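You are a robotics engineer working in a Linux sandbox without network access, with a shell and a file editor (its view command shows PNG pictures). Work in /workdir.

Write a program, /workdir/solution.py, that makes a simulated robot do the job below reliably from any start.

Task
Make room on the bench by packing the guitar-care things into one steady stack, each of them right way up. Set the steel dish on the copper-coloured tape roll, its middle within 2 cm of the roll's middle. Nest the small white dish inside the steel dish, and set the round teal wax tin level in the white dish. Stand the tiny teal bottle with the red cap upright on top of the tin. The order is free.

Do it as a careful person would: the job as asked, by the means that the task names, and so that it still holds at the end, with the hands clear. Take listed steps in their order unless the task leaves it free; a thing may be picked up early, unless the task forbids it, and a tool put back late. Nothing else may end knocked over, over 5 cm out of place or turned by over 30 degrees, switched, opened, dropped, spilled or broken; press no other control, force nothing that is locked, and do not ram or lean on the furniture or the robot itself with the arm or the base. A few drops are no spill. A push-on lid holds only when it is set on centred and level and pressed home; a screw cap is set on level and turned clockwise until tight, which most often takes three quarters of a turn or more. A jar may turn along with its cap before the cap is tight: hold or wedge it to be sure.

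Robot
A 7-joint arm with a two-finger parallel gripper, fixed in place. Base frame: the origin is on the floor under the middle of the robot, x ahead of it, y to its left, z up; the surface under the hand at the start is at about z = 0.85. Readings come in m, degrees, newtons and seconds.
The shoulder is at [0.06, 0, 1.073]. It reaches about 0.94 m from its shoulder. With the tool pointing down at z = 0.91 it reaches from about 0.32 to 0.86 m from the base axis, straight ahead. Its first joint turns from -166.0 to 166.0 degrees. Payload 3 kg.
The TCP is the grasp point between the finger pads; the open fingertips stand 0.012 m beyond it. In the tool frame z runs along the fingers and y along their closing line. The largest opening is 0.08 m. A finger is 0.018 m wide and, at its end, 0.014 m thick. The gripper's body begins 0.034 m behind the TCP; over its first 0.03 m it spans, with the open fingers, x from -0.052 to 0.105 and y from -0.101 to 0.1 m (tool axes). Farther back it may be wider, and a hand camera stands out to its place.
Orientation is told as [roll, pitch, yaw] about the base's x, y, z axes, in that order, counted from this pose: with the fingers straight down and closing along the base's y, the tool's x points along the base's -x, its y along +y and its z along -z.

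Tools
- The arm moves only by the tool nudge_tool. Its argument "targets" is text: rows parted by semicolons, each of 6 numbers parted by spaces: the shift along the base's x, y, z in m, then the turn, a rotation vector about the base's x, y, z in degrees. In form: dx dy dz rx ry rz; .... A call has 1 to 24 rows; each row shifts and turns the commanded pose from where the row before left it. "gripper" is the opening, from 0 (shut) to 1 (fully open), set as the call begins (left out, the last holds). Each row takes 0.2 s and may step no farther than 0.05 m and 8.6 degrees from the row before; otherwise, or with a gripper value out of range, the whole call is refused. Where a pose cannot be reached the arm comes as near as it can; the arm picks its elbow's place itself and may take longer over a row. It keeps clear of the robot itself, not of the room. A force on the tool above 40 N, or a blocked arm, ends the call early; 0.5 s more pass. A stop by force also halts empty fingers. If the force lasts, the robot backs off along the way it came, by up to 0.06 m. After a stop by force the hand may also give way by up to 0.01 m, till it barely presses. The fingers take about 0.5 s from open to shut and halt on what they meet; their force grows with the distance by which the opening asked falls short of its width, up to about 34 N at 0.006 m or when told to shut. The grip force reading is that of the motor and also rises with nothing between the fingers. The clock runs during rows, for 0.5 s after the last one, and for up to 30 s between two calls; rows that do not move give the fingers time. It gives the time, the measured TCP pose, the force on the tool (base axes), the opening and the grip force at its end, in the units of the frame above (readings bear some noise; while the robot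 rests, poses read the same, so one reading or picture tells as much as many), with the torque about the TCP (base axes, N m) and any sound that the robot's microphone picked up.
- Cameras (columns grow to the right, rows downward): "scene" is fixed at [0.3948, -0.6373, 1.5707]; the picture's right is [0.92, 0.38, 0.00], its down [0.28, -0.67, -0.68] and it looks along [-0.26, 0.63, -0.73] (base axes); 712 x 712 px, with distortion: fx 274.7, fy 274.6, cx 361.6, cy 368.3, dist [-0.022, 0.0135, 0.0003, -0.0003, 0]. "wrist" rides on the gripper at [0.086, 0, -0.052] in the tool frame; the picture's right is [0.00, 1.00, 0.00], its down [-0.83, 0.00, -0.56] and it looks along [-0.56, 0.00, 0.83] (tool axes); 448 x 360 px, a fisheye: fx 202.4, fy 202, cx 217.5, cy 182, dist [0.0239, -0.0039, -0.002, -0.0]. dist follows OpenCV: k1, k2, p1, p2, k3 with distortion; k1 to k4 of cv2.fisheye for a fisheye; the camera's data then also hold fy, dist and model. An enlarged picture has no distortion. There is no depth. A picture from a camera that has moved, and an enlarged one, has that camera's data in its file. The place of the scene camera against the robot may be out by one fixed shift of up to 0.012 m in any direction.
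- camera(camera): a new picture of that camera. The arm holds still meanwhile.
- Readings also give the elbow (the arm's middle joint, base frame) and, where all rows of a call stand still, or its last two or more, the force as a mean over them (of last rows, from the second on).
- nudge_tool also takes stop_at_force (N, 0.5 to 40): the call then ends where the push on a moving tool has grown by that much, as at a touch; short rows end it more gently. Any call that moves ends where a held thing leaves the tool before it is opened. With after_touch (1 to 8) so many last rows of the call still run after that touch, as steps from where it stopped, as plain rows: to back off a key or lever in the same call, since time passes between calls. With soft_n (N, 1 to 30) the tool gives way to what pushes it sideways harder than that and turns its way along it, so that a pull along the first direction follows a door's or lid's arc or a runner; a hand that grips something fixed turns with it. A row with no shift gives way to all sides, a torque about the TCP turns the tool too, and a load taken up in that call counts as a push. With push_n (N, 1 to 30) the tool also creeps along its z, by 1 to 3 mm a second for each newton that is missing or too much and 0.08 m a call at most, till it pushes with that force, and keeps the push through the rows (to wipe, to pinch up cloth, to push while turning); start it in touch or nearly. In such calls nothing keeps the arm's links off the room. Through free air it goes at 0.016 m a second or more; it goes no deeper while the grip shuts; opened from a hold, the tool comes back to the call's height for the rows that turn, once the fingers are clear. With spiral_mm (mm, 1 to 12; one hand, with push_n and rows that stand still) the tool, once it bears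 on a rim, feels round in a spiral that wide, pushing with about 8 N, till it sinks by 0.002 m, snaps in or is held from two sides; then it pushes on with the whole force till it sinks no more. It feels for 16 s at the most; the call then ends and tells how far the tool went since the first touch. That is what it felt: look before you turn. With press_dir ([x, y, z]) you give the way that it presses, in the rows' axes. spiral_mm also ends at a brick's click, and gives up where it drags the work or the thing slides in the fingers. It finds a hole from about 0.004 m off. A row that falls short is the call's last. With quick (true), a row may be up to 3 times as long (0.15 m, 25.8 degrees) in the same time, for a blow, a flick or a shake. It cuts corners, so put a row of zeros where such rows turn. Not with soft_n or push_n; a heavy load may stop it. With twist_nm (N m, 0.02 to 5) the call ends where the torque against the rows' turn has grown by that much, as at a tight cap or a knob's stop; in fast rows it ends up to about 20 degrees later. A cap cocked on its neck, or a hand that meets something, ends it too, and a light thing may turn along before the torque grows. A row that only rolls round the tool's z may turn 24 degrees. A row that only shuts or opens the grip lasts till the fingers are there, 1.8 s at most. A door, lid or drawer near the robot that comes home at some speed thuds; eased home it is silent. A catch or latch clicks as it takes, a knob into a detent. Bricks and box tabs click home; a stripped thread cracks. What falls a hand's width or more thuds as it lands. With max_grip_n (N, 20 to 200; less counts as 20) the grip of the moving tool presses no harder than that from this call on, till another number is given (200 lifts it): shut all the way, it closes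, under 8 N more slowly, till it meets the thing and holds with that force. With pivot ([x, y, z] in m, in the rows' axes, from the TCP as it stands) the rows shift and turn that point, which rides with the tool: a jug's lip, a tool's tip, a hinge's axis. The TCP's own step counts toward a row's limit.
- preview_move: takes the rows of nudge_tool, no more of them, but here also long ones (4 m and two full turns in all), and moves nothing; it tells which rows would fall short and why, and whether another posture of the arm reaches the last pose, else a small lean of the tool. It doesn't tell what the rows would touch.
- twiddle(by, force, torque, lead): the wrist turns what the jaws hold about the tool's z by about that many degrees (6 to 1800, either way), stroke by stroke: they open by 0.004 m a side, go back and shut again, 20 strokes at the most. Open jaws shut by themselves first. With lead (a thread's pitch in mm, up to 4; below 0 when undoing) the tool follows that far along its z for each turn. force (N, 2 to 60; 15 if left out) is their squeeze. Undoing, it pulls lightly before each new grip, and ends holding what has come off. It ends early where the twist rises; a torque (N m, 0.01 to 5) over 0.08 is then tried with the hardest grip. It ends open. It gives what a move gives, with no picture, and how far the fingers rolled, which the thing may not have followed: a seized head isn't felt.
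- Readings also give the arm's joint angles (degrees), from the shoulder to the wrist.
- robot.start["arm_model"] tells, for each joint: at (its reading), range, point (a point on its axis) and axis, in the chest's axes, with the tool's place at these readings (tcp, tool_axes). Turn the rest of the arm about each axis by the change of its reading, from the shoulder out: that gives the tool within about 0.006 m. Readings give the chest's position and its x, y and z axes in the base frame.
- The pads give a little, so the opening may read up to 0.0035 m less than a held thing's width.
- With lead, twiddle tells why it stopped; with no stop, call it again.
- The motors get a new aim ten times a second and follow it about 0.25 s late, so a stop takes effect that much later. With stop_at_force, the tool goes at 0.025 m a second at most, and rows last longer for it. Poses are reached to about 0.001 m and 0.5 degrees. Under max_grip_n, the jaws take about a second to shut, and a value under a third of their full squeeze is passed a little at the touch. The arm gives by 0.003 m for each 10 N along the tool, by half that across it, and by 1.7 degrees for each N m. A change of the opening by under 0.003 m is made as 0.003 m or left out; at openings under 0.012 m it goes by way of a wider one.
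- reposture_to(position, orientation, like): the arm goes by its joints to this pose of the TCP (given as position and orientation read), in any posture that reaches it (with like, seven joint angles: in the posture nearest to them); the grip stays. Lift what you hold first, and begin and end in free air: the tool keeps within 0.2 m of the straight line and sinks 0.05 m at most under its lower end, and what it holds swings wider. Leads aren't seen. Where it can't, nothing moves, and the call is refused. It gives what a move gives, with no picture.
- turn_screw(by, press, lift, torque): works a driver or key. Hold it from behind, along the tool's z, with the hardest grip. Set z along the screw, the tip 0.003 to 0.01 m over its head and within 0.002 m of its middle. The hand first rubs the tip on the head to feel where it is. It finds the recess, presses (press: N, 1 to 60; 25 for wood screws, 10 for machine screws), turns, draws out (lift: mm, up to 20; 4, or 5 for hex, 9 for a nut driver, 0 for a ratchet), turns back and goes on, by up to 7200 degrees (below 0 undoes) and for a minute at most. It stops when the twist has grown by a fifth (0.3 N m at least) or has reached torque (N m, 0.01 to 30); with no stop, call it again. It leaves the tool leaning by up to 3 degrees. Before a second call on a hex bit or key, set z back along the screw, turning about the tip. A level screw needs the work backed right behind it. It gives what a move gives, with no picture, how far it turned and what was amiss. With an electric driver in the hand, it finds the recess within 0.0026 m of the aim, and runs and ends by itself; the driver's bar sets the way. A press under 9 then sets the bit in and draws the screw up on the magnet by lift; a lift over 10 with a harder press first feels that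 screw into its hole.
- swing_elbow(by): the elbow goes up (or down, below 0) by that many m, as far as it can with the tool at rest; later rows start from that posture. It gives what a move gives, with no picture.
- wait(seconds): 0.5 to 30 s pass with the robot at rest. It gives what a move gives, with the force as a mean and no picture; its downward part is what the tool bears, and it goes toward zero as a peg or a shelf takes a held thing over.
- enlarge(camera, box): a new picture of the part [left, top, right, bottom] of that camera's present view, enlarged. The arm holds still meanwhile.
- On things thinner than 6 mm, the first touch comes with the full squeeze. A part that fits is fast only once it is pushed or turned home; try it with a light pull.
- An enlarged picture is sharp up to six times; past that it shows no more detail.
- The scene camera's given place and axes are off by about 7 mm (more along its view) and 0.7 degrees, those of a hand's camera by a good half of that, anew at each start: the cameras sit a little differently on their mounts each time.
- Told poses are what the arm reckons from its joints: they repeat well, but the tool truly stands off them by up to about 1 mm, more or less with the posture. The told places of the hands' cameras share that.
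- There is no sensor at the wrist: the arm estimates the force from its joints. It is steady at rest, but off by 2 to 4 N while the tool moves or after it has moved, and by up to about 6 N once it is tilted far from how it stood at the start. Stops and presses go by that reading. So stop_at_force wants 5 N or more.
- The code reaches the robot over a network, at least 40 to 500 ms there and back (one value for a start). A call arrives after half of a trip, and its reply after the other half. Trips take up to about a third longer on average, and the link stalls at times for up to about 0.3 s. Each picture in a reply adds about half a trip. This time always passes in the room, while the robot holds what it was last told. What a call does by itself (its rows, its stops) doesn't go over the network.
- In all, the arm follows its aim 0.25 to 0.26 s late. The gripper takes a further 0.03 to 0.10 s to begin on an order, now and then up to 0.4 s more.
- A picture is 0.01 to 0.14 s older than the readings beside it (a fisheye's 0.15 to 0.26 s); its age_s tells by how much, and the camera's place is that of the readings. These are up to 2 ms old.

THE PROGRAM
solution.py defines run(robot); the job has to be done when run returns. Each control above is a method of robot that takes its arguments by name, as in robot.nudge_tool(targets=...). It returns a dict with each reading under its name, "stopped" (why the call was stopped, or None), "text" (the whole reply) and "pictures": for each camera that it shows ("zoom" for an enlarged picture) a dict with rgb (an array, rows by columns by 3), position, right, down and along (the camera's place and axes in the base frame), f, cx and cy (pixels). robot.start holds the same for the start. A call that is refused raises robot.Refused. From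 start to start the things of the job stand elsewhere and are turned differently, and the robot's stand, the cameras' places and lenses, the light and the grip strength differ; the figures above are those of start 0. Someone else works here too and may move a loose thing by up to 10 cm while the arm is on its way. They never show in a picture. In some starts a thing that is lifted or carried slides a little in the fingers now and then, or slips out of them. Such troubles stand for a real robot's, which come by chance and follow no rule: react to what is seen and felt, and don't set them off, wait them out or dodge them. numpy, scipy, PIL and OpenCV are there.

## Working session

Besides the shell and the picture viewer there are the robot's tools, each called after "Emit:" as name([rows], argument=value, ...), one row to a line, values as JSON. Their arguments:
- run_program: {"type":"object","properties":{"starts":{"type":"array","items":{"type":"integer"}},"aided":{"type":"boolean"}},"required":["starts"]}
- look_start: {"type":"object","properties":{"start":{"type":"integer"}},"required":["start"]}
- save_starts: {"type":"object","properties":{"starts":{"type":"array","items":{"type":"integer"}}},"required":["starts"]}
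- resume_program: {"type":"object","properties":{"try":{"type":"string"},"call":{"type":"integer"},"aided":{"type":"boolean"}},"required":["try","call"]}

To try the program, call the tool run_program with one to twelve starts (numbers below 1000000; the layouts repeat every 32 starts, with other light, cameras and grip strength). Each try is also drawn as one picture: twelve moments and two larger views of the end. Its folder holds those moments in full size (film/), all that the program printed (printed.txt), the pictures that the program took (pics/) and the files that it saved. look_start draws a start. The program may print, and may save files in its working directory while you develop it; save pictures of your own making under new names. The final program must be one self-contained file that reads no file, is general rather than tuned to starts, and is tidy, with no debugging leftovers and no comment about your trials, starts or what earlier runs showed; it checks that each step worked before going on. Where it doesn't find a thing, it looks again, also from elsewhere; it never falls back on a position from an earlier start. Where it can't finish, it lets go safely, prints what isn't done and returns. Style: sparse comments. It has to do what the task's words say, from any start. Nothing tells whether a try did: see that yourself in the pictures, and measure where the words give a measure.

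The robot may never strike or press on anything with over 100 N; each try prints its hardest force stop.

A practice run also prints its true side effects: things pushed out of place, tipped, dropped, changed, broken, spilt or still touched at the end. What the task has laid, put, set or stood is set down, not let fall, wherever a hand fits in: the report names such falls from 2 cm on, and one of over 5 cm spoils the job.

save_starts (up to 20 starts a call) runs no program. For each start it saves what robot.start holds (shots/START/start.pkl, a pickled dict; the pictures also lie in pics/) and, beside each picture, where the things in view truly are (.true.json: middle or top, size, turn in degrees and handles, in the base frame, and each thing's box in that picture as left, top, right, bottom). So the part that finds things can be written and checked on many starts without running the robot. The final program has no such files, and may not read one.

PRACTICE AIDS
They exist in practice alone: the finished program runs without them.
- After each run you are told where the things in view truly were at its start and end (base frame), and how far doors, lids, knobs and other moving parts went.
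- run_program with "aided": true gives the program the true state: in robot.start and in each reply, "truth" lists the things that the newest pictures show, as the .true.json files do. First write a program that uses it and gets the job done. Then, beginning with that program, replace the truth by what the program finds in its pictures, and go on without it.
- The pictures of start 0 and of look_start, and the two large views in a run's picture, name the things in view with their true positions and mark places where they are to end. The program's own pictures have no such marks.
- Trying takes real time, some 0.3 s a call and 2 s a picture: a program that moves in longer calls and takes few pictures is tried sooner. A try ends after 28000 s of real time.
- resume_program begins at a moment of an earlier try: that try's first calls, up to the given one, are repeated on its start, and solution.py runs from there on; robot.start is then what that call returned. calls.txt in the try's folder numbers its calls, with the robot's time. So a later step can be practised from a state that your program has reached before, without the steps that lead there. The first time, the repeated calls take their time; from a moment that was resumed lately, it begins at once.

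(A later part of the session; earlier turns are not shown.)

View /workdir/runs/011_start31/film.png

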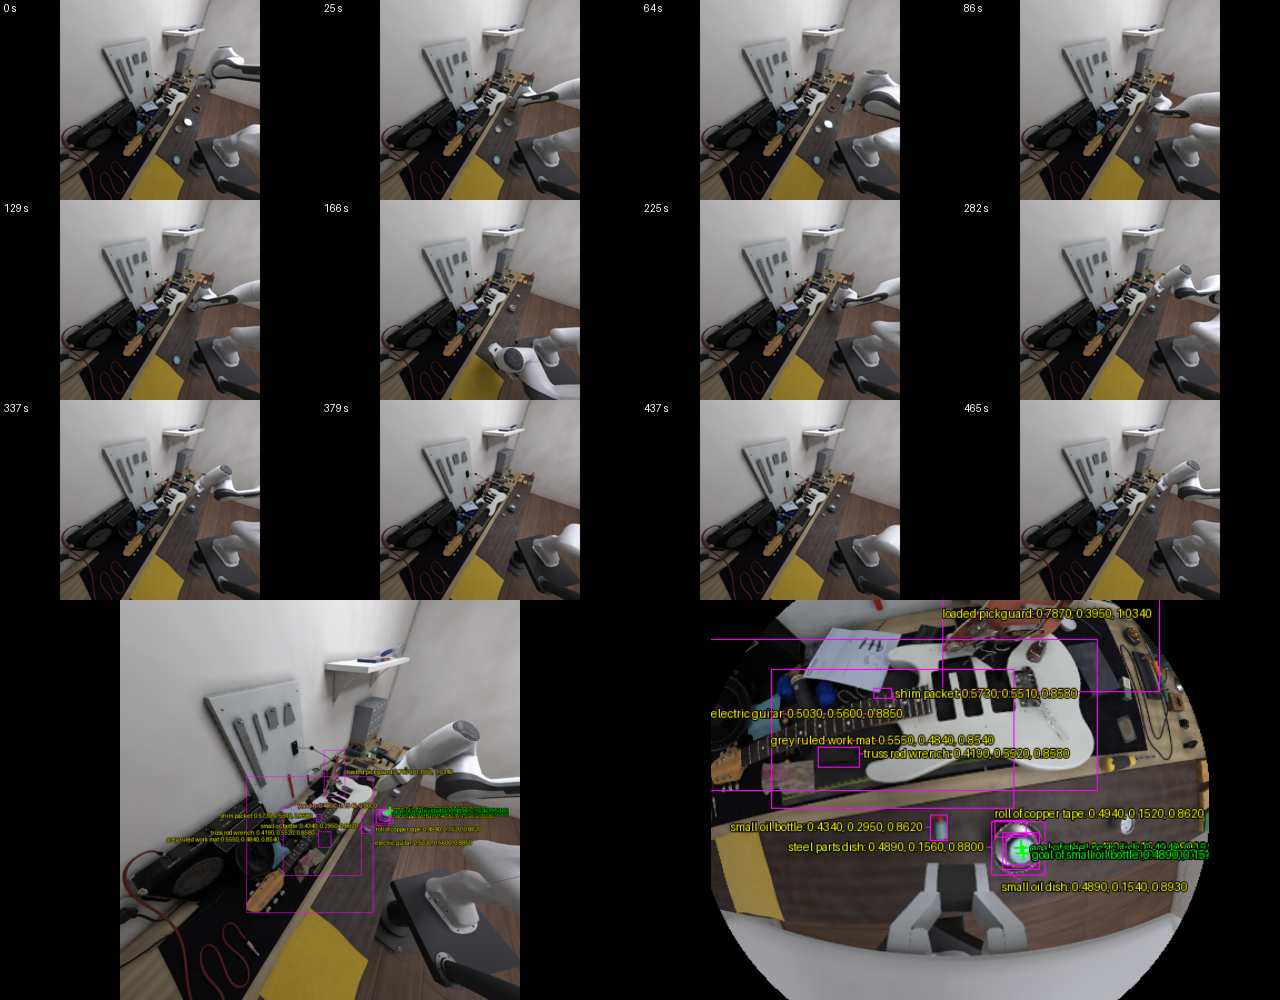

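```bash
cd /workdir; ls; cat build.sh; wc -l src/*; cat src/1_shapes.py src/2_vision.py
```

```text
base.py
bench.py
build.sh
clear.py
final.py
harness.py
he2.npy
ov.py
pics
runs
shots
shp.py
solution.py
src
start0
tarm.py
tclr.py
tcoarse.py
tfit.py
tfit2.py
tprof.py
v
vis.py
#!/bin/bash
cd /workdir; cat src/*.py > final.py
if [ "$1" = dev ]; then cat final.py harness.py > solution.py; else cp final.py solution.py; fi
python3 -c "import solution" && wc -l final.py
  112 src/1_shapes.py
  313 src/2_vision.py
  145 src/3_arm.py
   72 src/4_eyes.py
  254 src/5_job.py
  896 total
"""Stacks the steel dish, the white dish, the wax tin and the oil bottle on the copper tape roll."""
from dataclasses import dataclass

import cv2
import numpy as np
from scipy.optimize import least_squares
from scipy.spatial.transform import Rotation

BENCH = 0.85
SHOULDER = np.array([0.06, 0.0])
UP = np.array([0.0, 0.0, 1.0])
DOWN = np.diag([-1.0, 1.0, -1.0])
FULL_OPENING = 0.08
TIP = 0.012
CRUISE = BENCH + 0.16
SURE = 0.5


@dataclass(frozen=True)
class Shape:
    """A round thing. Rings are (radius, height over its foot), in m."""
    name: str
    profile: tuple
    creases: tuple
    hollow: tuple = ()
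    seat: float = 0.0  # height of the next thing's foot over this one's

    @property
    def radius(self):
        return max(r for r, _ in self.profile)

    @property
    def height(self):
        return self.profile[-1][1]


TAPE = Shape("tape roll", ((0.045, 0), (0.045, 0.025)), (1,), ((0.038, 0.025),), 0.015)
STEEL = Shape("steel dish", ((0.043, 0.012), (0.0499, 0.0301)), (1,),
              ((0.046, 0.028), (0.0417, 0.0136)), 0.014)
WHITE = Shape("white dish", ((0.0255, 0.0005), (0.034, 0.029)), (1,), ((0.0327, 0.0292),), 0.006)
TIN = Shape("wax tin", ((0.0238, 0.001), (0.025, 0.028), (0.023, 0.030)), (1, 2), (), 0.030)
BOTTLE = Shape("oil bottle", ((0.0115, 0.002), (0.0115, 0.030), (0.0074, 0.0344), (0.0074, 0.044),
                              (0.006, 0.046)), (1, 2, 4))
STACK = (TAPE, STEEL, WHITE, TIN, BOTTLE)


@dataclass
class Place:
    """Where a thing is: the middle of its foot, its axis, and how much of its outline was seen."""
    shape: Shape
    foot: np.ndarray
    axis: np.ndarray
    support: float = 0.0

    @property
    def top(self):
        return self.foot + self.shape.height * self.axis

    @property
    def middle(self):
        return self.foot + self.shape.height / 2 * self.axis

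    @property
    def tilt(self):
        return angle_between(self.axis, UP)


def unit(v):
    return v / np.maximum(np.linalg.norm(v, axis=-1, keepdims=True), 1e-12)


def angle_between(a, b):
    return float(np.degrees(np.arccos(np.clip(unit(a) @ unit(b), -1, 1))))


def turn(axis, degrees):
    return Rotation.from_rotvec(np.asarray(axis, float) * degrees, degrees=True).as_matrix()


def turn_vector(matrix):
    return Rotation.from_matrix(matrix).as_rotvec(degrees=True)


def swing(a, b):
    """The least turn that takes direction a to direction b."""
    return turn(unit(np.cross(a, b)), angle_between(a, b))


def heading(degrees):
    return np.array([np.cos(np.radians(degrees)), np.sin(np.radians(degrees)), 0.0])


def bearing(point):
    return float(np.degrees(np.arctan2(point[1] - SHOULDER[1], point[0] - SHOULDER[0])))


def apart(a, b):
    return float(np.hypot(a[0] - b[0], a[1] - b[1]))


def at_height(point, z):
    return np.array([point[0], point[1], z])


def ramp(x, low, high):
    return np.clip((x - low) / (high - low), 0, 1)


def upright(shape, point, z=BENCH):
    return Place(shape, at_height(point, z), UP)


class View:
    """A picture with its camera, and the hand that may stand in front of it."""

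    def __init__(self, picture, mount=np.zeros(6), hand=None):
        self.rgb = np.ascontiguousarray(picture["rgb"])
        axes = np.column_stack([picture[k] for k in ("right", "down", "along")])
        self.centre = np.asarray(picture["position"]) + axes @ mount[:3]
        self.axes = axes @ Rotation.from_rotvec(mount[3:]).as_matrix()
        self.focal = np.array([picture["f"], picture.get("fy", picture["f"])])
        self.origin = np.array([picture["cx"], picture["cy"]])
        self.dist = np.asarray(picture.get("dist", np.zeros(5)), float)
        self.fisheye = picture.get("model") == "fisheye"
        self.size = np.array(self.rgb.shape[1::-1])
        self.hand = hand
        self.smooth = cv2.GaussianBlur(self.rgb.astype(np.float32), (0, 0), 0.8)

    def project(self, points):
        x, y, z = np.moveaxis((points - self.centre) @ self.axes, -1, 0)
        if self.fisheye:
            r = np.maximum(np.hypot(x, y), 1e-9)
            a = np.arctan2(r, z)
            gain = a * np.polyval([*self.dist[3::-1], 1], a * a) / r
            flat = np.stack([x * gain, y * gain], -1)
        else:
            k1, k2, p1, p2, k3 = self.dist
            x, y = x / np.maximum(z, 1e-3), y / np.maximum(z, 1e-3)
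            r2 = x * x + y * y
            gain = np.polyval([k3, k2, k1, 1], np.minimum(r2, 4))
            flat = np.stack([x * gain + 2 * p1 * x * y + p2 * (r2 + 2 * x * x),
                             y * gain + 2 * p2 * x * y + p1 * (r2 + 2 * y * y)], -1)
        return flat * self.focal + self.origin

    def shows(self, points):
        pixels = self.project(points)
        seen = np.all((pixels > 2) & (pixels < self.size - 3), -1)
        seen &= (points - self.centre) @ self.axes[:, 2] > 0.01
        if self.fisheye:
            seen &= np.linalg.norm(pixels - self.size / 2, axis=-1) < self.size[0] / 2 - 8
        return seen & ~self.behind_hand(points)

    def behind_hand(self, points):
        hidden = np.zeros(points.shape[:-1], bool)
        if self.hand is None:
            return hidden
        pose, opening = self.hand
        boxes = [((-0.024, -0.105, -0.1), (0.024, 0.105, -0.033))]
        for side in (-1, 1):
            for inner, outer, back, front in ((-0.0005, 0.016, -0.008, 0.013), (0.005, 0.03, -0.034, -0.006)):
                ys = sorted(side * (opening / 2 + np.array([inner, outer])))
                boxes.append(((-0.011, ys[0], back), (0.011, ys[1], front)))
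        start = (self.centre - pose.tcp) @ pose.axes
        rays = (points - self.centre) @ pose.axes + 1e-9
        for low, high in boxes:
            a, b = (low - start) / rays, (high - start) / rays
            enter, leave = np.minimum(a, b).max(-1), np.maximum(a, b).min(-1)
            hidden |= (enter < leave) & (enter < 1) & (leave > 0)
        return hidden

    def sample(self, pixels):
        pixels = np.clip(pixels, -1e4, 1e4).astype(np.float32)
        return cv2.remap(self.smooth, pixels[..., 0], pixels[..., 1], cv2.INTER_LINEAR,
                         borderMode=cv2.BORDER_REPLICATE)

    def plan(self, middle, half, z, cell):
        """The picture laid on a level square: its points, their colours and which are in view."""
        steps = np.arange(-half, half + cell / 2, cell)
        x, y = np.meshgrid(middle[0] + steps, middle[1] + steps)
        points = np.stack([x, y, np.full_like(x, z)], -1)
        return points, self.sample(self.project(points)), self.shows(points)


def tones(rgb):
    """Lightness, warmth (red over blue) and greenness (green over red), as logarithms."""
    r, g, b = np.moveaxis(np.log(rgb + np.float32(10)), -1, 0)
    return (r + g + b) / 3, r - b, g - r


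def tealness(rgb):
    _, warm, green = tones(rgb)
    return ramp(green, 0.04, 0.16) * ramp(warm + green, -0.45, -0.3)


def redness(rgb):
    _, warm, green = tones(rgb)
    return ramp(-green, 0.45, 0.7) * ramp(warm + green, 0.3, 0.12)


def spot_round(view, shape, middle, half, z=BENCH):
    """Likely places of an upright dish, roll or tin, from its rim and colour: (score, place)."""
    cell = 0.002
    points, rgb, seen = view.plan(middle, half + 0.08, z + shape.height, cell)
    rgb = cv2.GaussianBlur(rgb, (0, 0), 0.6)
    logs = np.log(rgb + 20)
    dx, dy = (cv2.Sobel(logs, cv2.CV_32F, *order, scale=1 / 8) for order in ((1, 0), (0, 1)))
    even, odd, power = (dx * dx - dy * dy).sum(-1), 2 * (dx * dy).sum(-1), (dx * dx + dy * dy).sum(-1)
    weight = cv2.erode(seen.astype(np.float32), np.ones((5, 5))) / (power + 0.05 ** 2)
    steps = np.arange(-40, 41) * cell
    radii, angles = np.hypot(*np.meshgrid(steps, steps)), np.arctan2(steps[:, None], steps[None])

    def mean(field, inner, outer, pattern=1):
        band = (radii >= inner) & (radii <= outer)
        return cv2.filter2D(field.astype(np.float32), -1, (band * pattern / band.sum()).astype(np.float32))

    r = shape.radius
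    edge = (r - (0.009 if shape in (TAPE, STEEL) else 0.003), r + 0.002)
    score = mean(even * weight, *edge, np.cos(2 * angles)) + mean(odd * weight, *edge, np.sin(2 * angles))
    light, warm, _ = tones(rgb)
    teal, copper = tealness(rgb), ramp(warm, 0.6, 0.9)
    core = mean(light, 0, 0.7 * r)
    lift = core - mean(light, r + 0.004, r + 0.014)
    if shape is TAPE:
        glare = ramp(mean(light, r - 0.006, r - 0.001) - core, 0.3, 0.6)
        score *= np.maximum(ramp(mean(copper, r - 0.006, r - 0.001), 0.1, 0.5), glare)
        score *= ramp(mean(copper, r + 0.006, r + 0.016), 0.9, 0.5)
    elif shape is TIN:
        score *= ramp(mean(teal, 0, r), 0.15, 0.5) * ramp(mean(teal, r + 0.004, r + 0.014), 0.8, 0.5)
    else:
        score *= ramp(lift, *((0.05, 0.3) if shape is WHITE else (-0.3, 0.1)))
        score *= ramp(mean(copper, 0, r), 0.5, 0.25) * ramp(mean(teal, 0, r), 0.9, 0.6)
    return [(s, upright(shape, p, z)) for s, p in peaks(score, points, middle, half, 0.1)]


def spot_bottle(view, middle, half, z=BENCH):
    """Likely places of the bottle, as a small red patch beside a teal one: (score, place)."""
    cell = 0.0015
    points, rgb, seen = view.plan(middle, half + 0.04, z + 0.042, cell)
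    red, teal = redness(rgb) * seen, tealness(rgb) * seen
    near, wide = (cv2.GaussianBlur(red, (0, 0), s / cell) for s in (0.005, 0.02))
    beside = cv2.dilate(cv2.GaussianBlur(teal, (0, 0), 0.003 / cell),
                        cv2.getStructuringElement(cv2.MORPH_ELLIPSE, (31, 31)))
    score = (near - 1.5 * wide) * (0.3 + 0.7 * ramp(beside, 0.05, 0.4))
    return [(s, upright(BOTTLE, p, z)) for s, p in peaks(score, points, middle, half, 0.05)]


def spot(view, shape, middle, half, z=BENCH):
    if shape is BOTTLE:
        return spot_bottle(view, middle, half, z)
    return spot_round(view, shape, middle, half, z)


def peaks(score, points, middle, half, least):
    score = score * (np.linalg.norm(points[..., :2] - middle[:2], axis=-1) <= half)
    found = (score > least) & (score == cv2.dilate(score, np.ones((25, 25))))
    return sorted(zip(score[found].tolist(), points[found]), key=lambda s: -s[0])[:4]


def shaded_by(place, points, eye):
    """Which points the thing hides from the eye."""
    radii, heights = np.transpose(place.shape.profile)
    levels = np.linspace(heights[0], heights[-1], 12)
    rays = eye - points
    along = (levels - ((points - place.foot) @ place.axis)[:, None]) / (rays @ place.axis + 1e-9)[:, None]
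    off = points[:, None] + along[..., None] * rays[:, None] - place.foot - levels[:, None] * place.axis
    return np.any((along > 0.002) & (np.linalg.norm(off, axis=-1) < np.interp(levels, heights, radii) - 3e-4), 1)


def outline(place, view, others=()):
    """Points and tangents of the edges of a thing that the view should show."""
    shape, axis = place.shape, place.axis
    eye = view.centre - place.foot
    up = eye @ axis
    out = np.linalg.norm(eye - up * axis) + 1e-9
    first = (eye - up * axis) / out
    second = np.cross(axis, first)
    angles = np.linspace(0, 2 * np.pi, 72, endpoint=False)[:, None]
    spokes = np.cos(angles) * first + np.sin(angles) * second
    profile = [(0, shape.profile[0][1]), *shape.profile, (0, shape.height)]
    walls = list(zip(profile, profile[1:]))
    facing = [(h1 - h0) * (out * np.cos(angles[:, 0]) - r0) > (r1 - r0) * (up - h0) for (r0, h0), (r1, h1) in walls]
    parts = []
    for i, (r, h) in enumerate(shape.profile):
        keep = (facing[i] | facing[i + 1]) if i in shape.creases else (facing[i] ^ facing[i + 1])
        parts.append((place.foot + h * axis + r * spokes[keep], np.cross(axis, spokes[keep])))
    for (r0, h0), (r1, h1) in walls[1:-1]:
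        cosine = (r0 + (r1 - r0) / (h1 - h0) * (up - h0)) / out
        if abs(cosine) < 1:
            for side in (-1, 1):
                spoke = cosine * first + side * np.sqrt(1 - cosine ** 2) * second
                ends = place.foot + h0 * axis + r0 * spoke, place.foot + h1 * axis + r1 * spoke
                line = np.linspace(*ends, int((h1 - h0) / 0.002) + 2)[1:-1]
                parts.append((line, np.tile(unit(ends[1] - ends[0]), (len(line), 1))))
    points, tangents = (np.vstack(p) for p in zip(*parts))
    keep = ~shaded_by(place, points, view.centre)
    points, tangents = points[keep], tangents[keep]
    for r, h in shape.hollow:
        ring = place.foot + h * axis + r * spokes
        exits = ring + (view.centre - ring) * (shape.height - h) / (up - h) - place.top
        keep = (np.linalg.norm(exits, axis=1) < shape.radius - 0.001) & (up > shape.height)
        points, tangents = np.vstack([points, ring[keep]]), np.vstack([tangents, np.cross(axis, spokes[keep])])
    keep = view.shows(points)
    for other in others:
        keep &= ~shaded_by(other, points, view.centre)
    return points[keep], tangents[keep]


def edge_offsets(view, pixels, normals, reach):
    """Offsets in px and strengths (0 to 1) of the four best edges across each outline point."""
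    step = 0.5
    offsets = np.arange(-np.ceil(reach) - 2, np.ceil(reach) + 2.1, step)
    line = pixels[:, None] + offsets[:, None] * normals[:, None]
    along = (normals[:, ::-1] * [-1, 1])[:, None]
    strip = np.log(sum(view.sample(line + k * along) for k in (-2, 0, 2)) / 3 + 30)
    slope = np.linalg.norm(strip[:, 2:] - strip[:, :-2], axis=-1)
    before, here, after = slope[:, :-2], slope[:, 1:-1], slope[:, 2:]
    strength = np.where((here > before) & (here >= after), here ** 2 / (here ** 2 + 0.04 ** 2), 0)
    exact = offsets[2:-2] + step * (after - before) / np.maximum(2 * (2 * here - before - after), 1e-9)
    best = np.argsort(-strength, axis=1)[:, :4]
    return np.take_along_axis(exact, best, 1), np.take_along_axis(strength, best, 1)


def best_change(effect, offsets, strengths, sharp, done, rng):
    """The change, in units of its leeway, that lays most outline points on edges."""
    count, freedoms = effect.shape

    def weights(changes):
        miss = (offsets - (changes @ effect.T)[..., None]) / sharp
        return strengths * np.exp(-0.5 * miss ** 2)

    def rating(changes):
        return weights(changes).max(-1).sum(-1) - 0.5 * ((changes + done) ** 2).sum(-1)

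    def solve(rows, values, weight):
        lhs = np.swapaxes(rows * weight[..., None], -1, -2) / sharp ** 2
        rhs = lhs @ values[..., None] - done[:, None]
        return np.linalg.solve(lhs @ rows + np.eye(freedoms), rhs)[..., 0]

    odds = strengths.ravel() + 1e-9
    draw = rng.choice(odds.size, (1500, freedoms), p=odds / odds.sum())
    changes = solve(effect[draw // offsets.shape[1]], offsets.ravel()[draw], np.ones(draw.shape))
    changes = np.vstack([np.zeros(freedoms), changes[np.argsort(-rating(changes))[:24]]])
    for _ in range(8):
        weight = weights(changes)
        changes = solve(effect, offsets[np.arange(count), weight.argmax(-1)], weight.max(-1))
    return changes[np.argmax(rating(changes))]


def fit(view, guess, shift, lean, others=()):
    """Moves the guess, with a leeway of shift (m) and lean (degrees), till its outline lies on edges."""
    leeway = np.r_[np.broadcast_to(shift, 3), np.radians(np.broadcast_to(lean, 3))]
    free = leeway > 0
    place, done = Place(guess.shape, guess.foot, guess.axis), np.zeros(free.sum())
    pixel = np.linalg.norm(view.centre - guess.top) / view.focal[0]
    widest = 2 * max(leeway[:3].max(), 0.03 * leeway[3:].max(), 0.001)
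    rng = np.random.default_rng(0)
    for reach, sharp in ((widest, widest / 12), (widest / 2, widest / 25), (0.002, 2e-4), (0.001, 2e-4)):
        points, tangents = outline(place, view, others)
        if len(points) < 16:
            return place
        pixels = view.project(points)
        normals = unit(view.project(points + 1e-4 * tangents) - pixels)[:, ::-1] * [-1, 1]
        moves = [*np.eye(3), *(np.cross(a, points - place.top) for a in np.eye(3))]
        effect = np.column_stack([((view.project(points + 1e-4 * m) - pixels) * normals).sum(1) for m in moves])
        offsets, strengths = edge_offsets(view, pixels, normals, reach / pixel)
        effect, sharp = (effect * leeway * 1e4)[:, free], max(sharp / pixel, 0.7)
        change = best_change(effect, offsets, strengths, sharp, done, rng)
        done = done + change
        step = np.zeros(6)
        step[free] = change * leeway[free]
        axis = Rotation.from_rotvec(step[3:]).apply(place.axis)
        place = Place(place.shape, place.top + step[:3] - place.shape.height * axis, axis)
    hit = abs(offsets - (effect @ change)[:, None]) < 1.5 * sharp
    place.support = float((strengths * hit).max(1).mean())
    return place




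def best_fit(view, guess, shift, lean, others=()):
    """The best of several fits, begun at and around the guess."""
    rng = np.random.default_rng(0)
    best = fit(view, guess, shift, lean, others)
    for _ in range(5):
        if best.support > 0.72:
            break
        axis = turn(rng.normal(0, 0.5, 3), lean) @ guess.axis
        start = Place(guess.shape, guess.foot + rng.normal(0, 0.5, 3) * shift, axis)
        best = max(best, fit(view, start, shift, lean, others), key=lambda place: place.support)
    return best


def bench_normal(view, middle):
    """The direction across the bench, away from the robot, from the straight edges around a point."""
    _, rgb, seen = view.plan(middle, 0.25, BENCH + 0.03, 0.002)
    light = cv2.GaussianBlur(tones(rgb)[0], (0, 0), 1.5)
    dx, dy = (cv2.Scharr(light, cv2.CV_32F, *order, scale=1 / 32) for order in ((1, 0), (0, 1)))
    weight = ramp(np.hypot(dx, dy), 0.03, 0.1) * cv2.erode(seen.astype(np.float32), np.ones((9, 9)))
    turns = np.round(np.degrees(np.arctan2(dy, dx)) - bearing(middle) + 45).astype(int) % 90
    votes = np.bincount(turns.ravel(), weight.ravel(), 90)
    return bearing(middle) + np.convolve(votes, np.ones(5), "same").argmax() - 45


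class Clutter:
    """Tells what stands out from the bare bench top around a thing."""

    def __init__(self, view, place):
        self.view, self.place = view, place
        points, rgb, seen = view.plan(place.foot, 0.12, BENCH, 0.005)
        seen &= ~shaded_by(place, points.reshape(-1, 3), view.centre).reshape(seen.shape)
        self.bare = np.median(np.log(rgb[seen] + 10), axis=0)

    def oddness(self, points):
        colour = np.log(self.view.sample(self.view.project(points)) + 10) - self.bare
        light = colour.mean(-1)
        tint = np.linalg.norm(colour - light[..., None], axis=-1)
        return np.where(self.view.shows(points), np.maximum(ramp(light, 0.4, 0.7), ramp(tint, 0.12, 0.22)), 0.3)

    def under(self, points):
        """0 to 1 for each point. With no bare bench between it and the robot, it is likely off the edge."""
        feet = points * [1, 1, 0] + (BENCH + 0.015) * UP
        inward = unit((np.r_[SHOULDER, 0] - feet) * [1, 1, 0])
        odd = self.oddness(feet[:, None] + np.arange(0, 0.25, 0.01)[:, None] * inward[:, None])
        on_bench = (odd < 0.2).sum(1) >= 3
        return odd[:, 0] * np.where(on_bench, 1, 0.3) * ~shaded_by(self.place, feet, self.view.centre)
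```

```bash
cd /workdir; cat src/3_arm.py src/4_eyes.py
```

```text
class Setback(Exception):
    """A step went wrong; it may be tried again."""


@dataclass
class Pose:
    tcp: np.ndarray
    axes: np.ndarray

    def moved(self, shift):
        return Pose(self.tcp + shift, self.axes)

    def backed(self, distance):
        return self.moved(-distance * self.axes[:, 2])

    def at_least(self, z):
        return self.moved(max(0, z - self.tcp[2]) * UP)

    def to_tool(self, place):
        return Place(place.shape, (place.foot - self.tcp) @ self.axes, place.axis @ self.axes)

    def to_base(self, place):
        return Place(place.shape, self.tcp + self.axes @ place.foot, self.axes @ place.axis)

    @property
    def attitude(self):
        """The yaw, counted from the hand's bearing, and the lean, as a turn vector in the yawed axes."""
        lean = swing(-UP, self.axes[:, 2])
        closing = lean.T @ self.axes[:, 1]
        yaw = np.degrees(np.arctan2(-closing[0], closing[1]))
        return np.r_[(yaw - bearing(self.tcp) + 135) % 360 - 135, turn(UP, -yaw) @ turn_vector(lean)]


def posed(tcp, yaw=0.0, lean=(0, 0, 0)):
    return Pose(tcp, turn(UP, bearing(tcp) + yaw) @ turn(lean, 1) @ DOWN)


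def around(angle, radius, z):
    return at_height(SHOULDER, z) + radius * heading(angle)


def row(a, b):
    return np.r_[b.tcp - a.tcp, turn_vector(b.axes @ a.axes.T)]


def route(start, end, step):
    """Poses along the straight line, bent so as to keep off the robot's own stand."""
    first, last = start.attitude, end.attitude
    angles = bearing(start.tcp), bearing(end.tcp)
    if abs(angles[1] - angles[0]) > 130:
        attitude = (first + last) / 2
        half = posed(around(np.mean(angles), 0.36, (start.tcp[2] + end.tcp[2]) / 2), attitude[0], attitude[1:])
        return route(start, half, step) + route(half, end, step)
    nearest = min(0.33, apart(start.tcp, SHOULDER), apart(end.tcp, SHOULDER))

    def at(share):
        tcp, attitude = start.tcp + share * (end.tcp - start.tcp), first + share * (last - first)
        tcp = tcp + max(0, nearest - apart(tcp, SHOULDER)) * heading(bearing(tcp))
        return posed(tcp, attitude[0], attitude[1:])

    shares = np.linspace(0, 1, 40)
    poses = [at(share) for share in shares]
    rows = np.array([row(a, b) for a, b in zip(poses, poses[1:])])
    sizes = np.maximum(np.linalg.norm(rows[:, :3], axis=1) / step, np.linalg.norm(rows[:, 3:], axis=1) / 7.5)
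    total = np.r_[0, np.cumsum(sizes + 1e-6)]
    marks = np.linspace(0, total[-1], int(np.ceil(total[-1])) + 1)[1:]
    return [at(share) for share in np.interp(marks, total, shares)]


class Arm:
    def __init__(self, robot):
        self.robot = robot
        self.model = {key: np.array(value) for key, value in robot.start["arm_model"].items()}
        self.chest = np.array(robot.start["chest position"])
        self.note(robot.start)

    def note(self, reply):
        axes = Rotation.from_euler("xyz", reply["orientation"], degrees=True).as_matrix() @ DOWN
        self.pose = Pose(np.array(reply["position"]), axes)
        self.opening = reply["opening"]

    def send(self, rows, **options):
        """Runs the rows; tells why they were stopped, if they were."""
        for i in range(0, len(rows), 24):
            targets = "; ".join(" ".join(f"{value:.5f}" for value in r) for r in rows[i:i + 24])
            reply = self.robot.nudge_tool(targets=targets, **options)
            self.note(reply)
            if reply["stopped"]:
                return reply["stopped"]
        return None

    def move(self, end, step=0.04, **options):
        poses = [self.pose, *route(self.pose, end, step), end]
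        return self.send([row(a, b) for a, b in zip(poses, poses[1:])], **options)

    def go(self, end, step=0.04, exact=False, **options):
        """Moves to the pose, and insists on arriving."""
        for _ in range(3):
            stopped = self.move(end, step, **options)
            if stopped:
                raise Setback(stopped)
            miss = row(self.pose, end)
            miss = max(np.linalg.norm(miss[:3]), 0.002 * np.linalg.norm(miss[3:]))
            if miss < (0.0007 if exact else 0.003):
                return
        if miss > 0.004:
            raise Setback("the arm can't reach a pose")

    def travel(self, end):
        """Takes the empty hand up, over everything low, and down to the pose."""
        for pose in (self.pose.at_least(CRUISE), end.at_least(CRUISE), end):
            if np.linalg.norm(row(self.pose, pose)) > 0.003:
                self.go(pose)

    def grip(self, width):
        self.send([np.zeros(6)] * 2, gripper=min(1.0, width / FULL_OPENING))

    def forward(self, joints):
        """The tool's pose at these joint angles, and how each joint moves it."""
        axes, shift, points, pivots = np.eye(3), self.chest, [], []
        for point, pivot, change in zip(self.model["point"], self.model["axis"], joints - self.model["at"]):
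            points.append(shift + axes @ point)
            pivots.append(axes @ pivot)
            axes = axes @ turn(unit(pivot), change)
            shift = points[-1] - axes @ point
        pose = Pose(shift + axes @ self.model["tcp"], axes @ self.model["tool_axes"].T)
        return pose, np.hstack([np.radians(np.cross(pivots, pose.tcp - points)), pivots]).T

    def reaches(self, pose):
        """Whether the arm takes the pose, elbow up, with some play left in every joint."""
        joints = np.array([bearing(pose.tcp), 25, 0, 110, 0, 60, -pose.attitude[0]])
        low, high = (self.model["range"] + [5, -5]).T
        low[2], high[2], low[3] = 0, 0, 44
        weight = np.array([200, 200, 200, 1, 1, 1])
        for _ in range(20):
            now, effect = self.forward(joints)
            miss = row(now, pose) * weight
            if np.linalg.norm(miss) < 0.1:
                return True
            effect = effect * weight[:, None] * (high > low)
            change = np.linalg.solve(effect.T @ effect + 0.002 * np.eye(7), effect.T @ miss)
            joints = np.clip(joints + change * min(1, 30 / abs(change).max()), low, high)
        return False


class Eyes:
    """The two cameras, with the wrist camera's true seat on the hand."""

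    def __init__(self, robot, arm):
        self.robot, self.arm = robot, arm
        self.mount = np.zeros(6)
        self.first, self.first_pose = robot.start["pictures"]["wrist"], arm.pose
        self.start_views = [View(robot.start["pictures"]["scene"]), self.on_hand(self.first)]

    def on_hand(self, picture):
        return View(picture, self.mount, (self.arm.pose, self.arm.opening))

    def scene(self):
        return View(self.robot.camera(camera="scene")["pictures"]["scene"])

    def wide(self):
        return self.on_hand(self.robot.camera(camera="wrist")["pictures"]["wrist"])

    def close_up(self, *places, margin=0.012):
        """An enlarged wrist picture that holds these places."""
        then, now = self.first_pose, self.arm.pose
        rims = [end + (place.shape.radius + margin) * swing(UP, place.axis) @ heading(angle)
                for place in places for end in (place.foot, place.top) for angle in range(0, 360, 30)]
        first = self.start_views[1]
        pixels = first.project(then.tcp + (np.array(rims) - now.tcp) @ now.axes @ then.axes.T)
        low, high = pixels.min(0), pixels.max(0)
        side = int(np.clip((high - low).max(), first.size[0] / 6, first.size[1] - 40))
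        left, top = np.clip((low + high - side) / 2, 0, first.size - side - 1).astype(int).tolist()
        reply = self.robot.enlarge(camera="wrist", box=[left, top, left + side, top + side])
        return self.on_hand(reply["pictures"]["zoom"])

    def measure(self, guess, shift=(0.005, 0.005, 0.003), lean=3, others=()):
        """The thing's place, from a close-up of the guess; None if it isn't there."""
        place = best_fit(self.close_up(guess), guess, shift, lean, others)
        return place if place.support > SURE else None

    def search(self, view, shape, middle, half, z=BENCH, others=()):
        """The thing's place, if it stands at that height within half (m) of middle."""
        for _, guess in spot(view, shape, middle, half, z)[:3]:
            place = self.measure(guess, (0.008, 0.008, 0.006), others=others)
            if place and abs(place.foot[2] - z) < 0.025:
                return place
        return None

    def calibrate(self, tape):
        """Finds how the wrist camera really sits, from views all round the roll."""
        self.mount = np.zeros(6)
        sights = []
        for yaw, height in ((-60, 0.19), (-60, 0.09), (30, 0.09), (120, 0.09), (120, 0.19)):
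            radius = np.clip(apart(tape.foot, SHOULDER), 0.33, 0.76)
            self.arm.go(posed(around(bearing(tape.foot), radius, BENCH + height), yaw))
            view = self.close_up(tape, margin=0.02)
            tape = best_fit(view, tape, (0.008, 0.008, 0.004), 1)
            if tape.support < SURE:
                raise Setback("the tape roll is no longer where it was")
            sights.append((view, (tape.top - view.centre) @ view.axes, tape.axis @ view.axes))

        def misfit(x):
            top, twist = at_height(x[6:], BENCH + TAPE.height), Rotation.from_rotvec(x[3:6])
            parts = [x[:3] / 0.006, x[3:6] / 0.007]
            for view, seen, axis in sights:
                parts.append((view.centre + view.axes @ (x[:3] + twist.apply(seen)) - top) / 0.0004)
                parts.append((view.axes @ twist.apply(axis) - UP) / 0.006)
            return np.concatenate(parts)

        solved = least_squares(misfit, np.r_[self.mount, tape.foot[:2]], x_scale=0.001)
        if abs(solved.fun).max() > 5:
            raise Setback("the views of the tape roll disagree")
        self.mount = solved.x[:6]
        return upright(TAPE, solved.x[6:])
```

```bash
cd /workdir; cat src/5_job.py; cat harness.py
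```

```text
@dataclass(frozen=True)
class Grip:
    """How a thing is held: the TCP's offset from its foot, the hand's lean, and openings."""
    offset: tuple
    roll: float
    ready: float
    held: tuple
    loose: float


GRIPS = {
    STEEL: Grip((0, 0.0479, 0.0293), -20, 0.026, (0.002, 0.009), 0.020),
    WHITE: Grip((0, 0, 0.032), 0, 0.080, (0.060, 0.071), 0.080),
    TIN: Grip((0, 0, 0.033), 0, 0.070, (0.043, 0.052), 0.056),
    BOTTLE: Grip((0, 0, 0.046), 0, 0.024, (0.011, 0.024), 0.030),
}


def hand_points(opening):
    """Points on the undersides of the fingers, the gripper's body and the camera, in tool axes."""
    slabs = [((-0.024, 0.024), (-0.104, 0.104), -0.034), ((-0.052, -0.03), (-0.015, 0.015), -0.036),
             ((0.08, 0.106), (-0.013, 0.013), -0.046)]
    for side in (-1, 1):
        slabs.append(((-0.009, 0.009), side * (opening / 2 + np.array([0.002, 0.014])), TIP))
        slabs.append(((-0.01, 0.01), side * (opening / 2 + np.array([0.014, 0.026])), -0.012))
    return np.array([(x, y, z) for xs, ys, z in slabs for x in np.linspace(*xs, 3)
                     for y in np.linspace(*ys, int(abs(ys[1] - ys[0]) / 0.012) + 2)])


def gaps(place, points):
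    """The distance of each point from the thing, taken as a solid cylinder."""
    up = (points - place.middle) @ place.axis
    out = np.linalg.norm(points - place.middle - up[:, None] * place.axis, axis=1)
    return np.hypot(np.maximum(out - place.shape.radius, 0), np.maximum(abs(up) - place.shape.height / 2, 0))


def awkwardness(pose, opening, clutter, neighbours):
    points = pose.tcp + hand_points(opening) @ pose.axes.T
    low = ramp(points[:, 2], BENCH + 0.085, BENCH + 0.04)
    margins = [np.zeros(3), *(0.02 * heading(angle) for angle in range(0, 360, 90))]
    cost = sum((clutter.under(points + margin) * low).mean() for margin in margins)
    cost += sum(3 * ramp(gaps(place, points).min(), 0.025, 0) ** 2 for place in neighbours)
    return cost + abs(pose.attitude[0] - 20) / 1500 + angle_between(pose.axes[:, 2], -UP) / 80


def all_round(style, foot):
    """The pose, given from a thing's foot, at every yaw about that foot."""
    return [Pose(foot + turn(UP, yaw) @ style.tcp, turn(UP, yaw) @ style.axes) for yaw in range(0, 360, 10)]


def stand_off(shape, point):
    """A pose high over the clear front of the bench from which the wrist camera sees the point."""
    distance = apart(point, SHOULDER)
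    if shape is BOTTLE:
        return posed(around(bearing(point), np.clip(distance - 0.12, 0.36, 0.52), BENCH + 0.32), 180, (0, 30, 0))
    return posed(around(bearing(point), np.clip(distance - 0.045, 0.32, 0.5), BENCH + 0.3))


def seat_on(base):
    return base.foot + base.shape.seat * UP


def sits_on(place, base):
    return apart(place.foot, base.foot) < 0.009 and abs(place.foot[2] - seat_on(base)[2]) < 0.004 and place.tilt < 4


class Job:
    def __init__(self, robot):
        self.arm = Arm(robot)
        self.eyes = Eyes(robot, self.arm)
        self.stack = []
        self.last_seen = {}
        self.stack_clutter = None
        self.held = None
        self.taken_at = None

    def look_near(self, shape, point):
        self.arm.travel(stand_off(shape, point))
        view = self.eyes.wide()
        place = self.eyes.search(view, shape, point, 0.15)
        if place:
            self.last_seen[shape] = place
        return place, view

    def hints(self, shape):
        """Points worth a closer look: where it was last seen, then what ever wider views suggest."""
        def suggested(*views):
            spots = [s for view in views for s in spot(view, shape, SHOULDER, 0.93)]
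            return [place.foot for _, place in sorted(spots, key=lambda s: -s[0])[:3]]

        if shape in self.last_seen:
            yield self.last_seen[shape].foot
        yield from suggested(*self.eyes.start_views)
        for angle in (70, 25, -25, -70):
            self.arm.travel(stand_off(shape, around(angle, 0.6, BENCH)))
            yield from suggested(self.eyes.wide(), self.eyes.scene())

    def find(self, shape):
        """The thing's place, and the wide view that showed it."""
        tried = []
        for point in self.hints(shape):
            if abs(bearing(point)) < 130 and all(apart(point, other) > 0.06 for other in tried):
                tried.append(point)
                place, view = self.look_near(shape, point)
                if place:
                    return place, view
        raise Setback(f"the {shape.name} is nowhere to be seen")

    def easiest(self, poses, opening, clutter, neighbours, rise):
        for pose in sorted(poses, key=lambda p: awkwardness(p, opening, clutter, neighbours)):
            if self.arm.reaches(pose) and self.arm.reaches(pose.moved(rise * UP)):
                return pose
        raise Setback("no pose of the hand is within reach")

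    def choose_grasp(self, place, view):
        grip = GRIPS[place.shape]
        if place.shape is BOTTLE:
            # It stands between neighbours, so the hand comes in square to the bench, camera outward.
            yaw = bench_normal(view, place.foot) - 4
            for lean in range(14, 27):
                axes = turn(UP, yaw) @ turn((0, 1, 0), -lean) @ turn(UP, 180) @ DOWN
                pose = Pose(place.foot + 0.042 * UP, axes).backed(0.006)
                if self.arm.reaches(pose) and self.arm.reaches(pose.moved(0.09 * UP)):
                    return pose
            raise Setback("the bottle is out of reach")
        poses = []
        for side, pitch in ((1, 0), (-1, 0)) if grip.roll else ((1, 0), (1, 10), (1, -10), (1, 20), (1, -20)):
            style = Pose(np.array(grip.offset) * [1, side, 1], turn((side * grip.roll, pitch, 0), 1) @ DOWN)
            if any(self.arm.reaches(pose.moved(0.05 * UP)) for pose in all_round(style, seat_on(self.stack[-1]))):
                poses += all_round(style, place.foot)
        return self.easiest(poses, grip.ready, Clutter(view, place), self.stack, 0.12)

    def pick(self, shape):
        place, view = self.find(shape)
        grip, grasp = GRIPS[shape], self.choose_grasp(place, view)
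        self.arm.grip(grip.ready)
        self.arm.travel(grasp.backed(0.13 if shape is BOTTLE else 0.09))
        for distance in (0.03, 0.02):
            seen = self.eyes.measure(place)
            if seen is None:
                raise Setback(f"the {shape.name} is no longer where it was")
            grasp = grasp.moved(seen.middle - place.middle)
            place = self.last_seen[shape] = seen
            self.arm.go(grasp.backed(distance), exact=True, stop_at_force=12)
        self.arm.go(grasp, stop_at_force=7)
        self.arm.grip(0)
        self.held, self.taken_at = self.arm.pose.to_tool(place), self.arm.pose
        self.check_grip()

    def check_grip(self):
        low, high = GRIPS[self.held.shape].held
        if not low < self.arm.opening < high:
            raise Setback(f"the {self.held.shape.name} isn't in the fingers")

    def holding_at(self, foot, axes):
        """The pose that has the held thing level with its foot there, turning least from these axes."""
        axes = swing(axes @ self.held.axis, UP) @ axes
        return Pose(foot - axes @ self.held.foot, axes)

    def look_at_held(self):
        """Measures the thing in the fingers anew; gives it and the close-up, which shows the base too."""
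        self.check_grip()
        guess = self.arm.pose.to_base(self.held)
        view = self.eyes.close_up(guess, self.stack[-1])
        place = best_fit(view, guess, 0.003, 6)
        if place.support < SURE:
            raise Setback(f"the {guess.shape.name} has shifted in the fingers")
        self.held = self.arm.pose.to_tool(place)
        return place, view

    def follow_stack(self, view, held):
        """Measures the top of the stack from beside the held thing, searching if it was moved."""
        was = self.stack[-1]
        now = best_fit(view, was, (0.004, 0.004, 0.001), 1, [held])
        if now.support < SURE:
            now = self.eyes.search(self.eyes.wide(), was.shape, was.foot, 0.15, was.foot[2], [held])
        if now is None:
            raise Setback("the stack is no longer where it was")
        shift = (now.foot - was.foot) * [1, 1, 0]
        self.stack = [Place(place.shape, place.foot + shift, UP) for place in self.stack]

    def put(self):
        shape, arm = self.held.shape, self.arm
        grip = GRIPS[shape]
        height = max(BENCH + (0.085 if shape is BOTTLE else 0.058), self.stack[-1].top[2] + 0.012)
        poses = all_round(self.holding_at(np.zeros(3), arm.pose.axes), seat_on(self.stack[-1]))
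        axes = self.easiest(poses, grip.loose, self.stack_clutter, [], 0.05).axes
        arm.go(arm.pose.moved((height - arm.pose.to_base(self.held).foot[2]) * UP), 0.015)
        self.check_grip()
        if shape is BOTTLE and apart(arm.pose.tcp, SHOULDER) > 0.6:
            arm.go(arm.pose.moved(-0.26 * unit(arm.pose.axes[:, 2] * [1, 1, 0])), 0.025)
        for _ in range(5):
            arm.go(self.holding_at(at_height(self.stack[-1].foot, height), axes), 0.025)
            place, view = self.look_at_held()
            self.follow_stack(view, place)
            if apart(place.foot, self.stack[-1].foot) < 0.005:
                break
        seat = seat_on(self.stack[-1])
        arm.go(self.holding_at(at_height(seat, height - 0.003), axes), exact=True)
        arm.move(self.holding_at(seat - 0.004 * UP, axes), 0.004, stop_at_force=5)
        place, _ = self.look_at_held()
        if apart(place.foot, seat) > 0.006 or abs(place.foot[2] - seat[2]) > 0.008:
            raise Setback(f"the {shape.name} doesn't come down on its seat")
        self.release()
        place = self.eyes.measure(upright(shape, seat, seat[2]), 0.004, 4, self.stack)
        if place is None or not sits_on(place, self.stack[-1]):
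            raise Setback(f"the {shape.name} doesn't sit right")
        self.stack.append(upright(shape, place.foot, seat[2]))

    def release(self):
        self.arm.grip(GRIPS[self.held.shape].loose)
        self.held = None
        self.arm.go(self.arm.pose.backed(0.035), 0.01)
        self.arm.go(self.arm.pose.moved(0.035 * UP))

    def recover(self):
        """Leaves the hand empty and clear, having set down whatever it still holds."""
        arm = self.arm
        if self.held and arm.opening > 0.002:
            arm.move(arm.pose.at_least(self.taken_at.tcp[2] + 0.08), 0.015)
            arm.move(self.taken_at.at_least(arm.pose.tcp[2]), 0.025)
            arm.move(self.taken_at.moved(-0.003 * UP), 0.004, stop_at_force=5)
            arm.grip(GRIPS[self.held.shape].loose)
        self.held = None
        arm.move(arm.pose.backed(0.03), 0.01)
        arm.move(arm.pose.at_least(CRUISE))

    def step(self):
        if self.stack:
            self.pick(STACK[len(self.stack)])
            self.put()
        else:
            tape, view = self.find(TAPE)
            self.stack_clutter = Clutter(view, tape)
            self.stack = [self.eyes.calibrate(tape)]

    def build(self):
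        for _ in range(12):
            try:
                self.step()
            except Setback as setback:
                print(f"Setback: {setback}")
                self.recover()
            if len(self.stack) == len(STACK):
                return


def run(robot):
    job = Job(robot)
    job.build()
    missing = [shape.name for shape in STACK[len(job.stack):]]
    print(f"Not stacked: {', '.join(missing)}." if missing else "The stack is complete.")


# ---- dev harness ----
import pickle as _pk, traceback as _tb
_LOG=[]; _run=run; _bf=best_fit; _T={}
_NM=dict(zip(STACK,['roll of copper tape','steel parts dish','small oil dish','wax tin','small oil bottle']))
def _f(v,k=1000,n=1): return np.round(np.asarray(v)*k,n).tolist()
def best_fit(view,guess,shift,lean,others=()):
    p=_bf(view,guess,shift,lean,others); t=_T.get(_NM.get(guess.shape))
    print('    fit',guess.shape.name,'pic',len(_LOG)-1,'sup %.2f'%p.support,'foot',_f(p.foot,1,4),'tilt %.1f'%p.tilt,'d',_f(p.foot-guess.foot),*(['ERR',_f(p.middle-t['centre']),t['tilt']] if t else []))
    _LOG[-1].setdefault('fits',[]).append((guess.shape.name,guess.foot,guess.axis,p.foot,p.axis,p.support,shift,lean,[(o.shape.name,o.foot,o.axis) for o in others]))
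    return p
class _R:
    def __init__(s,r): s.r=r; s.start=r.start; s.Refused=r.Refused; s.last=r.start; s.n=0
    def __getattr__(s,k):
        def call(**a):
            o=getattr(s.r,k)(**a); s.n+=1
            for t in o.get('truth') or []: _T[t['name']]=t
            if 'position' in o:
                s.last=o; extra={x:o[x] for x in o if x not in ('stopped','text','clock','position','orientation','contact_force','mean force','wrist_torque','opening','grip_force','joint angles','elbow',"joints allow a turn about the tool's z of",'truth','chest position','chest axes','pictures') and not x.startswith('stopped')}
                print('  #%d'%s.n,o['clock'],{x:v for x,v in a.items() if x!='targets'},o['position'],o['orientation'],'op',o['opening'],'F',o['contact_force'],'q',_f(o['joint angles'],1,0),(o['stopped'] or '')[:70],'SHORT' if 'out of reach' in o['text'] else '',extra or '')
            for c,p in (o.get('pictures') or {}).items():
                q=dict(p); q['rgb']=cv2.imencode('.jpg',p['rgb'][:,:,::-1],[1,97,cv2.IMWRITE_JPEG_SAMPLING_FACTOR,cv2.IMWRITE_JPEG_SAMPLING_FACTOR_444])[1]
                _LOG.append(dict(cam=c,n=s.n,pic=q,pos=s.last['position'],ori=s.last['orientation'],op=s.last['opening'],mount=_J[0].eyes.mount.copy(),truth=dict(_T)))
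            return o
        return call
_J=[]
def _trace(cls,name):
    f=getattr(cls,name)
    def g(self,*a,**k):
        if cls is Job and not _J: _J.append(self)
        print(name,*[x.name if isinstance(x,Shape) else (_f(x,1,3) if isinstance(x,np.ndarray) else '') for x in a]); r=f(self,*a,**k)
        if name=='calibrate': print('  mount',_f(self.mount[:3]),_f(np.degrees(self.mount[3:]),1,2),'tape',_f(r.foot,1,4))
        if isinstance(r,Pose): print('  pose',_f(r.tcp,1,4),_f(r.attitude,1,1))
        return r
    setattr(cls,name,g)
for _n in ('step','find','look_near','choose_grasp','easiest','pick','put','release','recover'):
    if hasattr(Job,_n): _trace(Job,_n)
_trace(Eyes,'calibrate')
def run(robot):
    try: _run(_R(robot))
    except Exception: print(_tb.format_exc())
    _pk.dump(_LOG,open('log.pkl','wb'))
```

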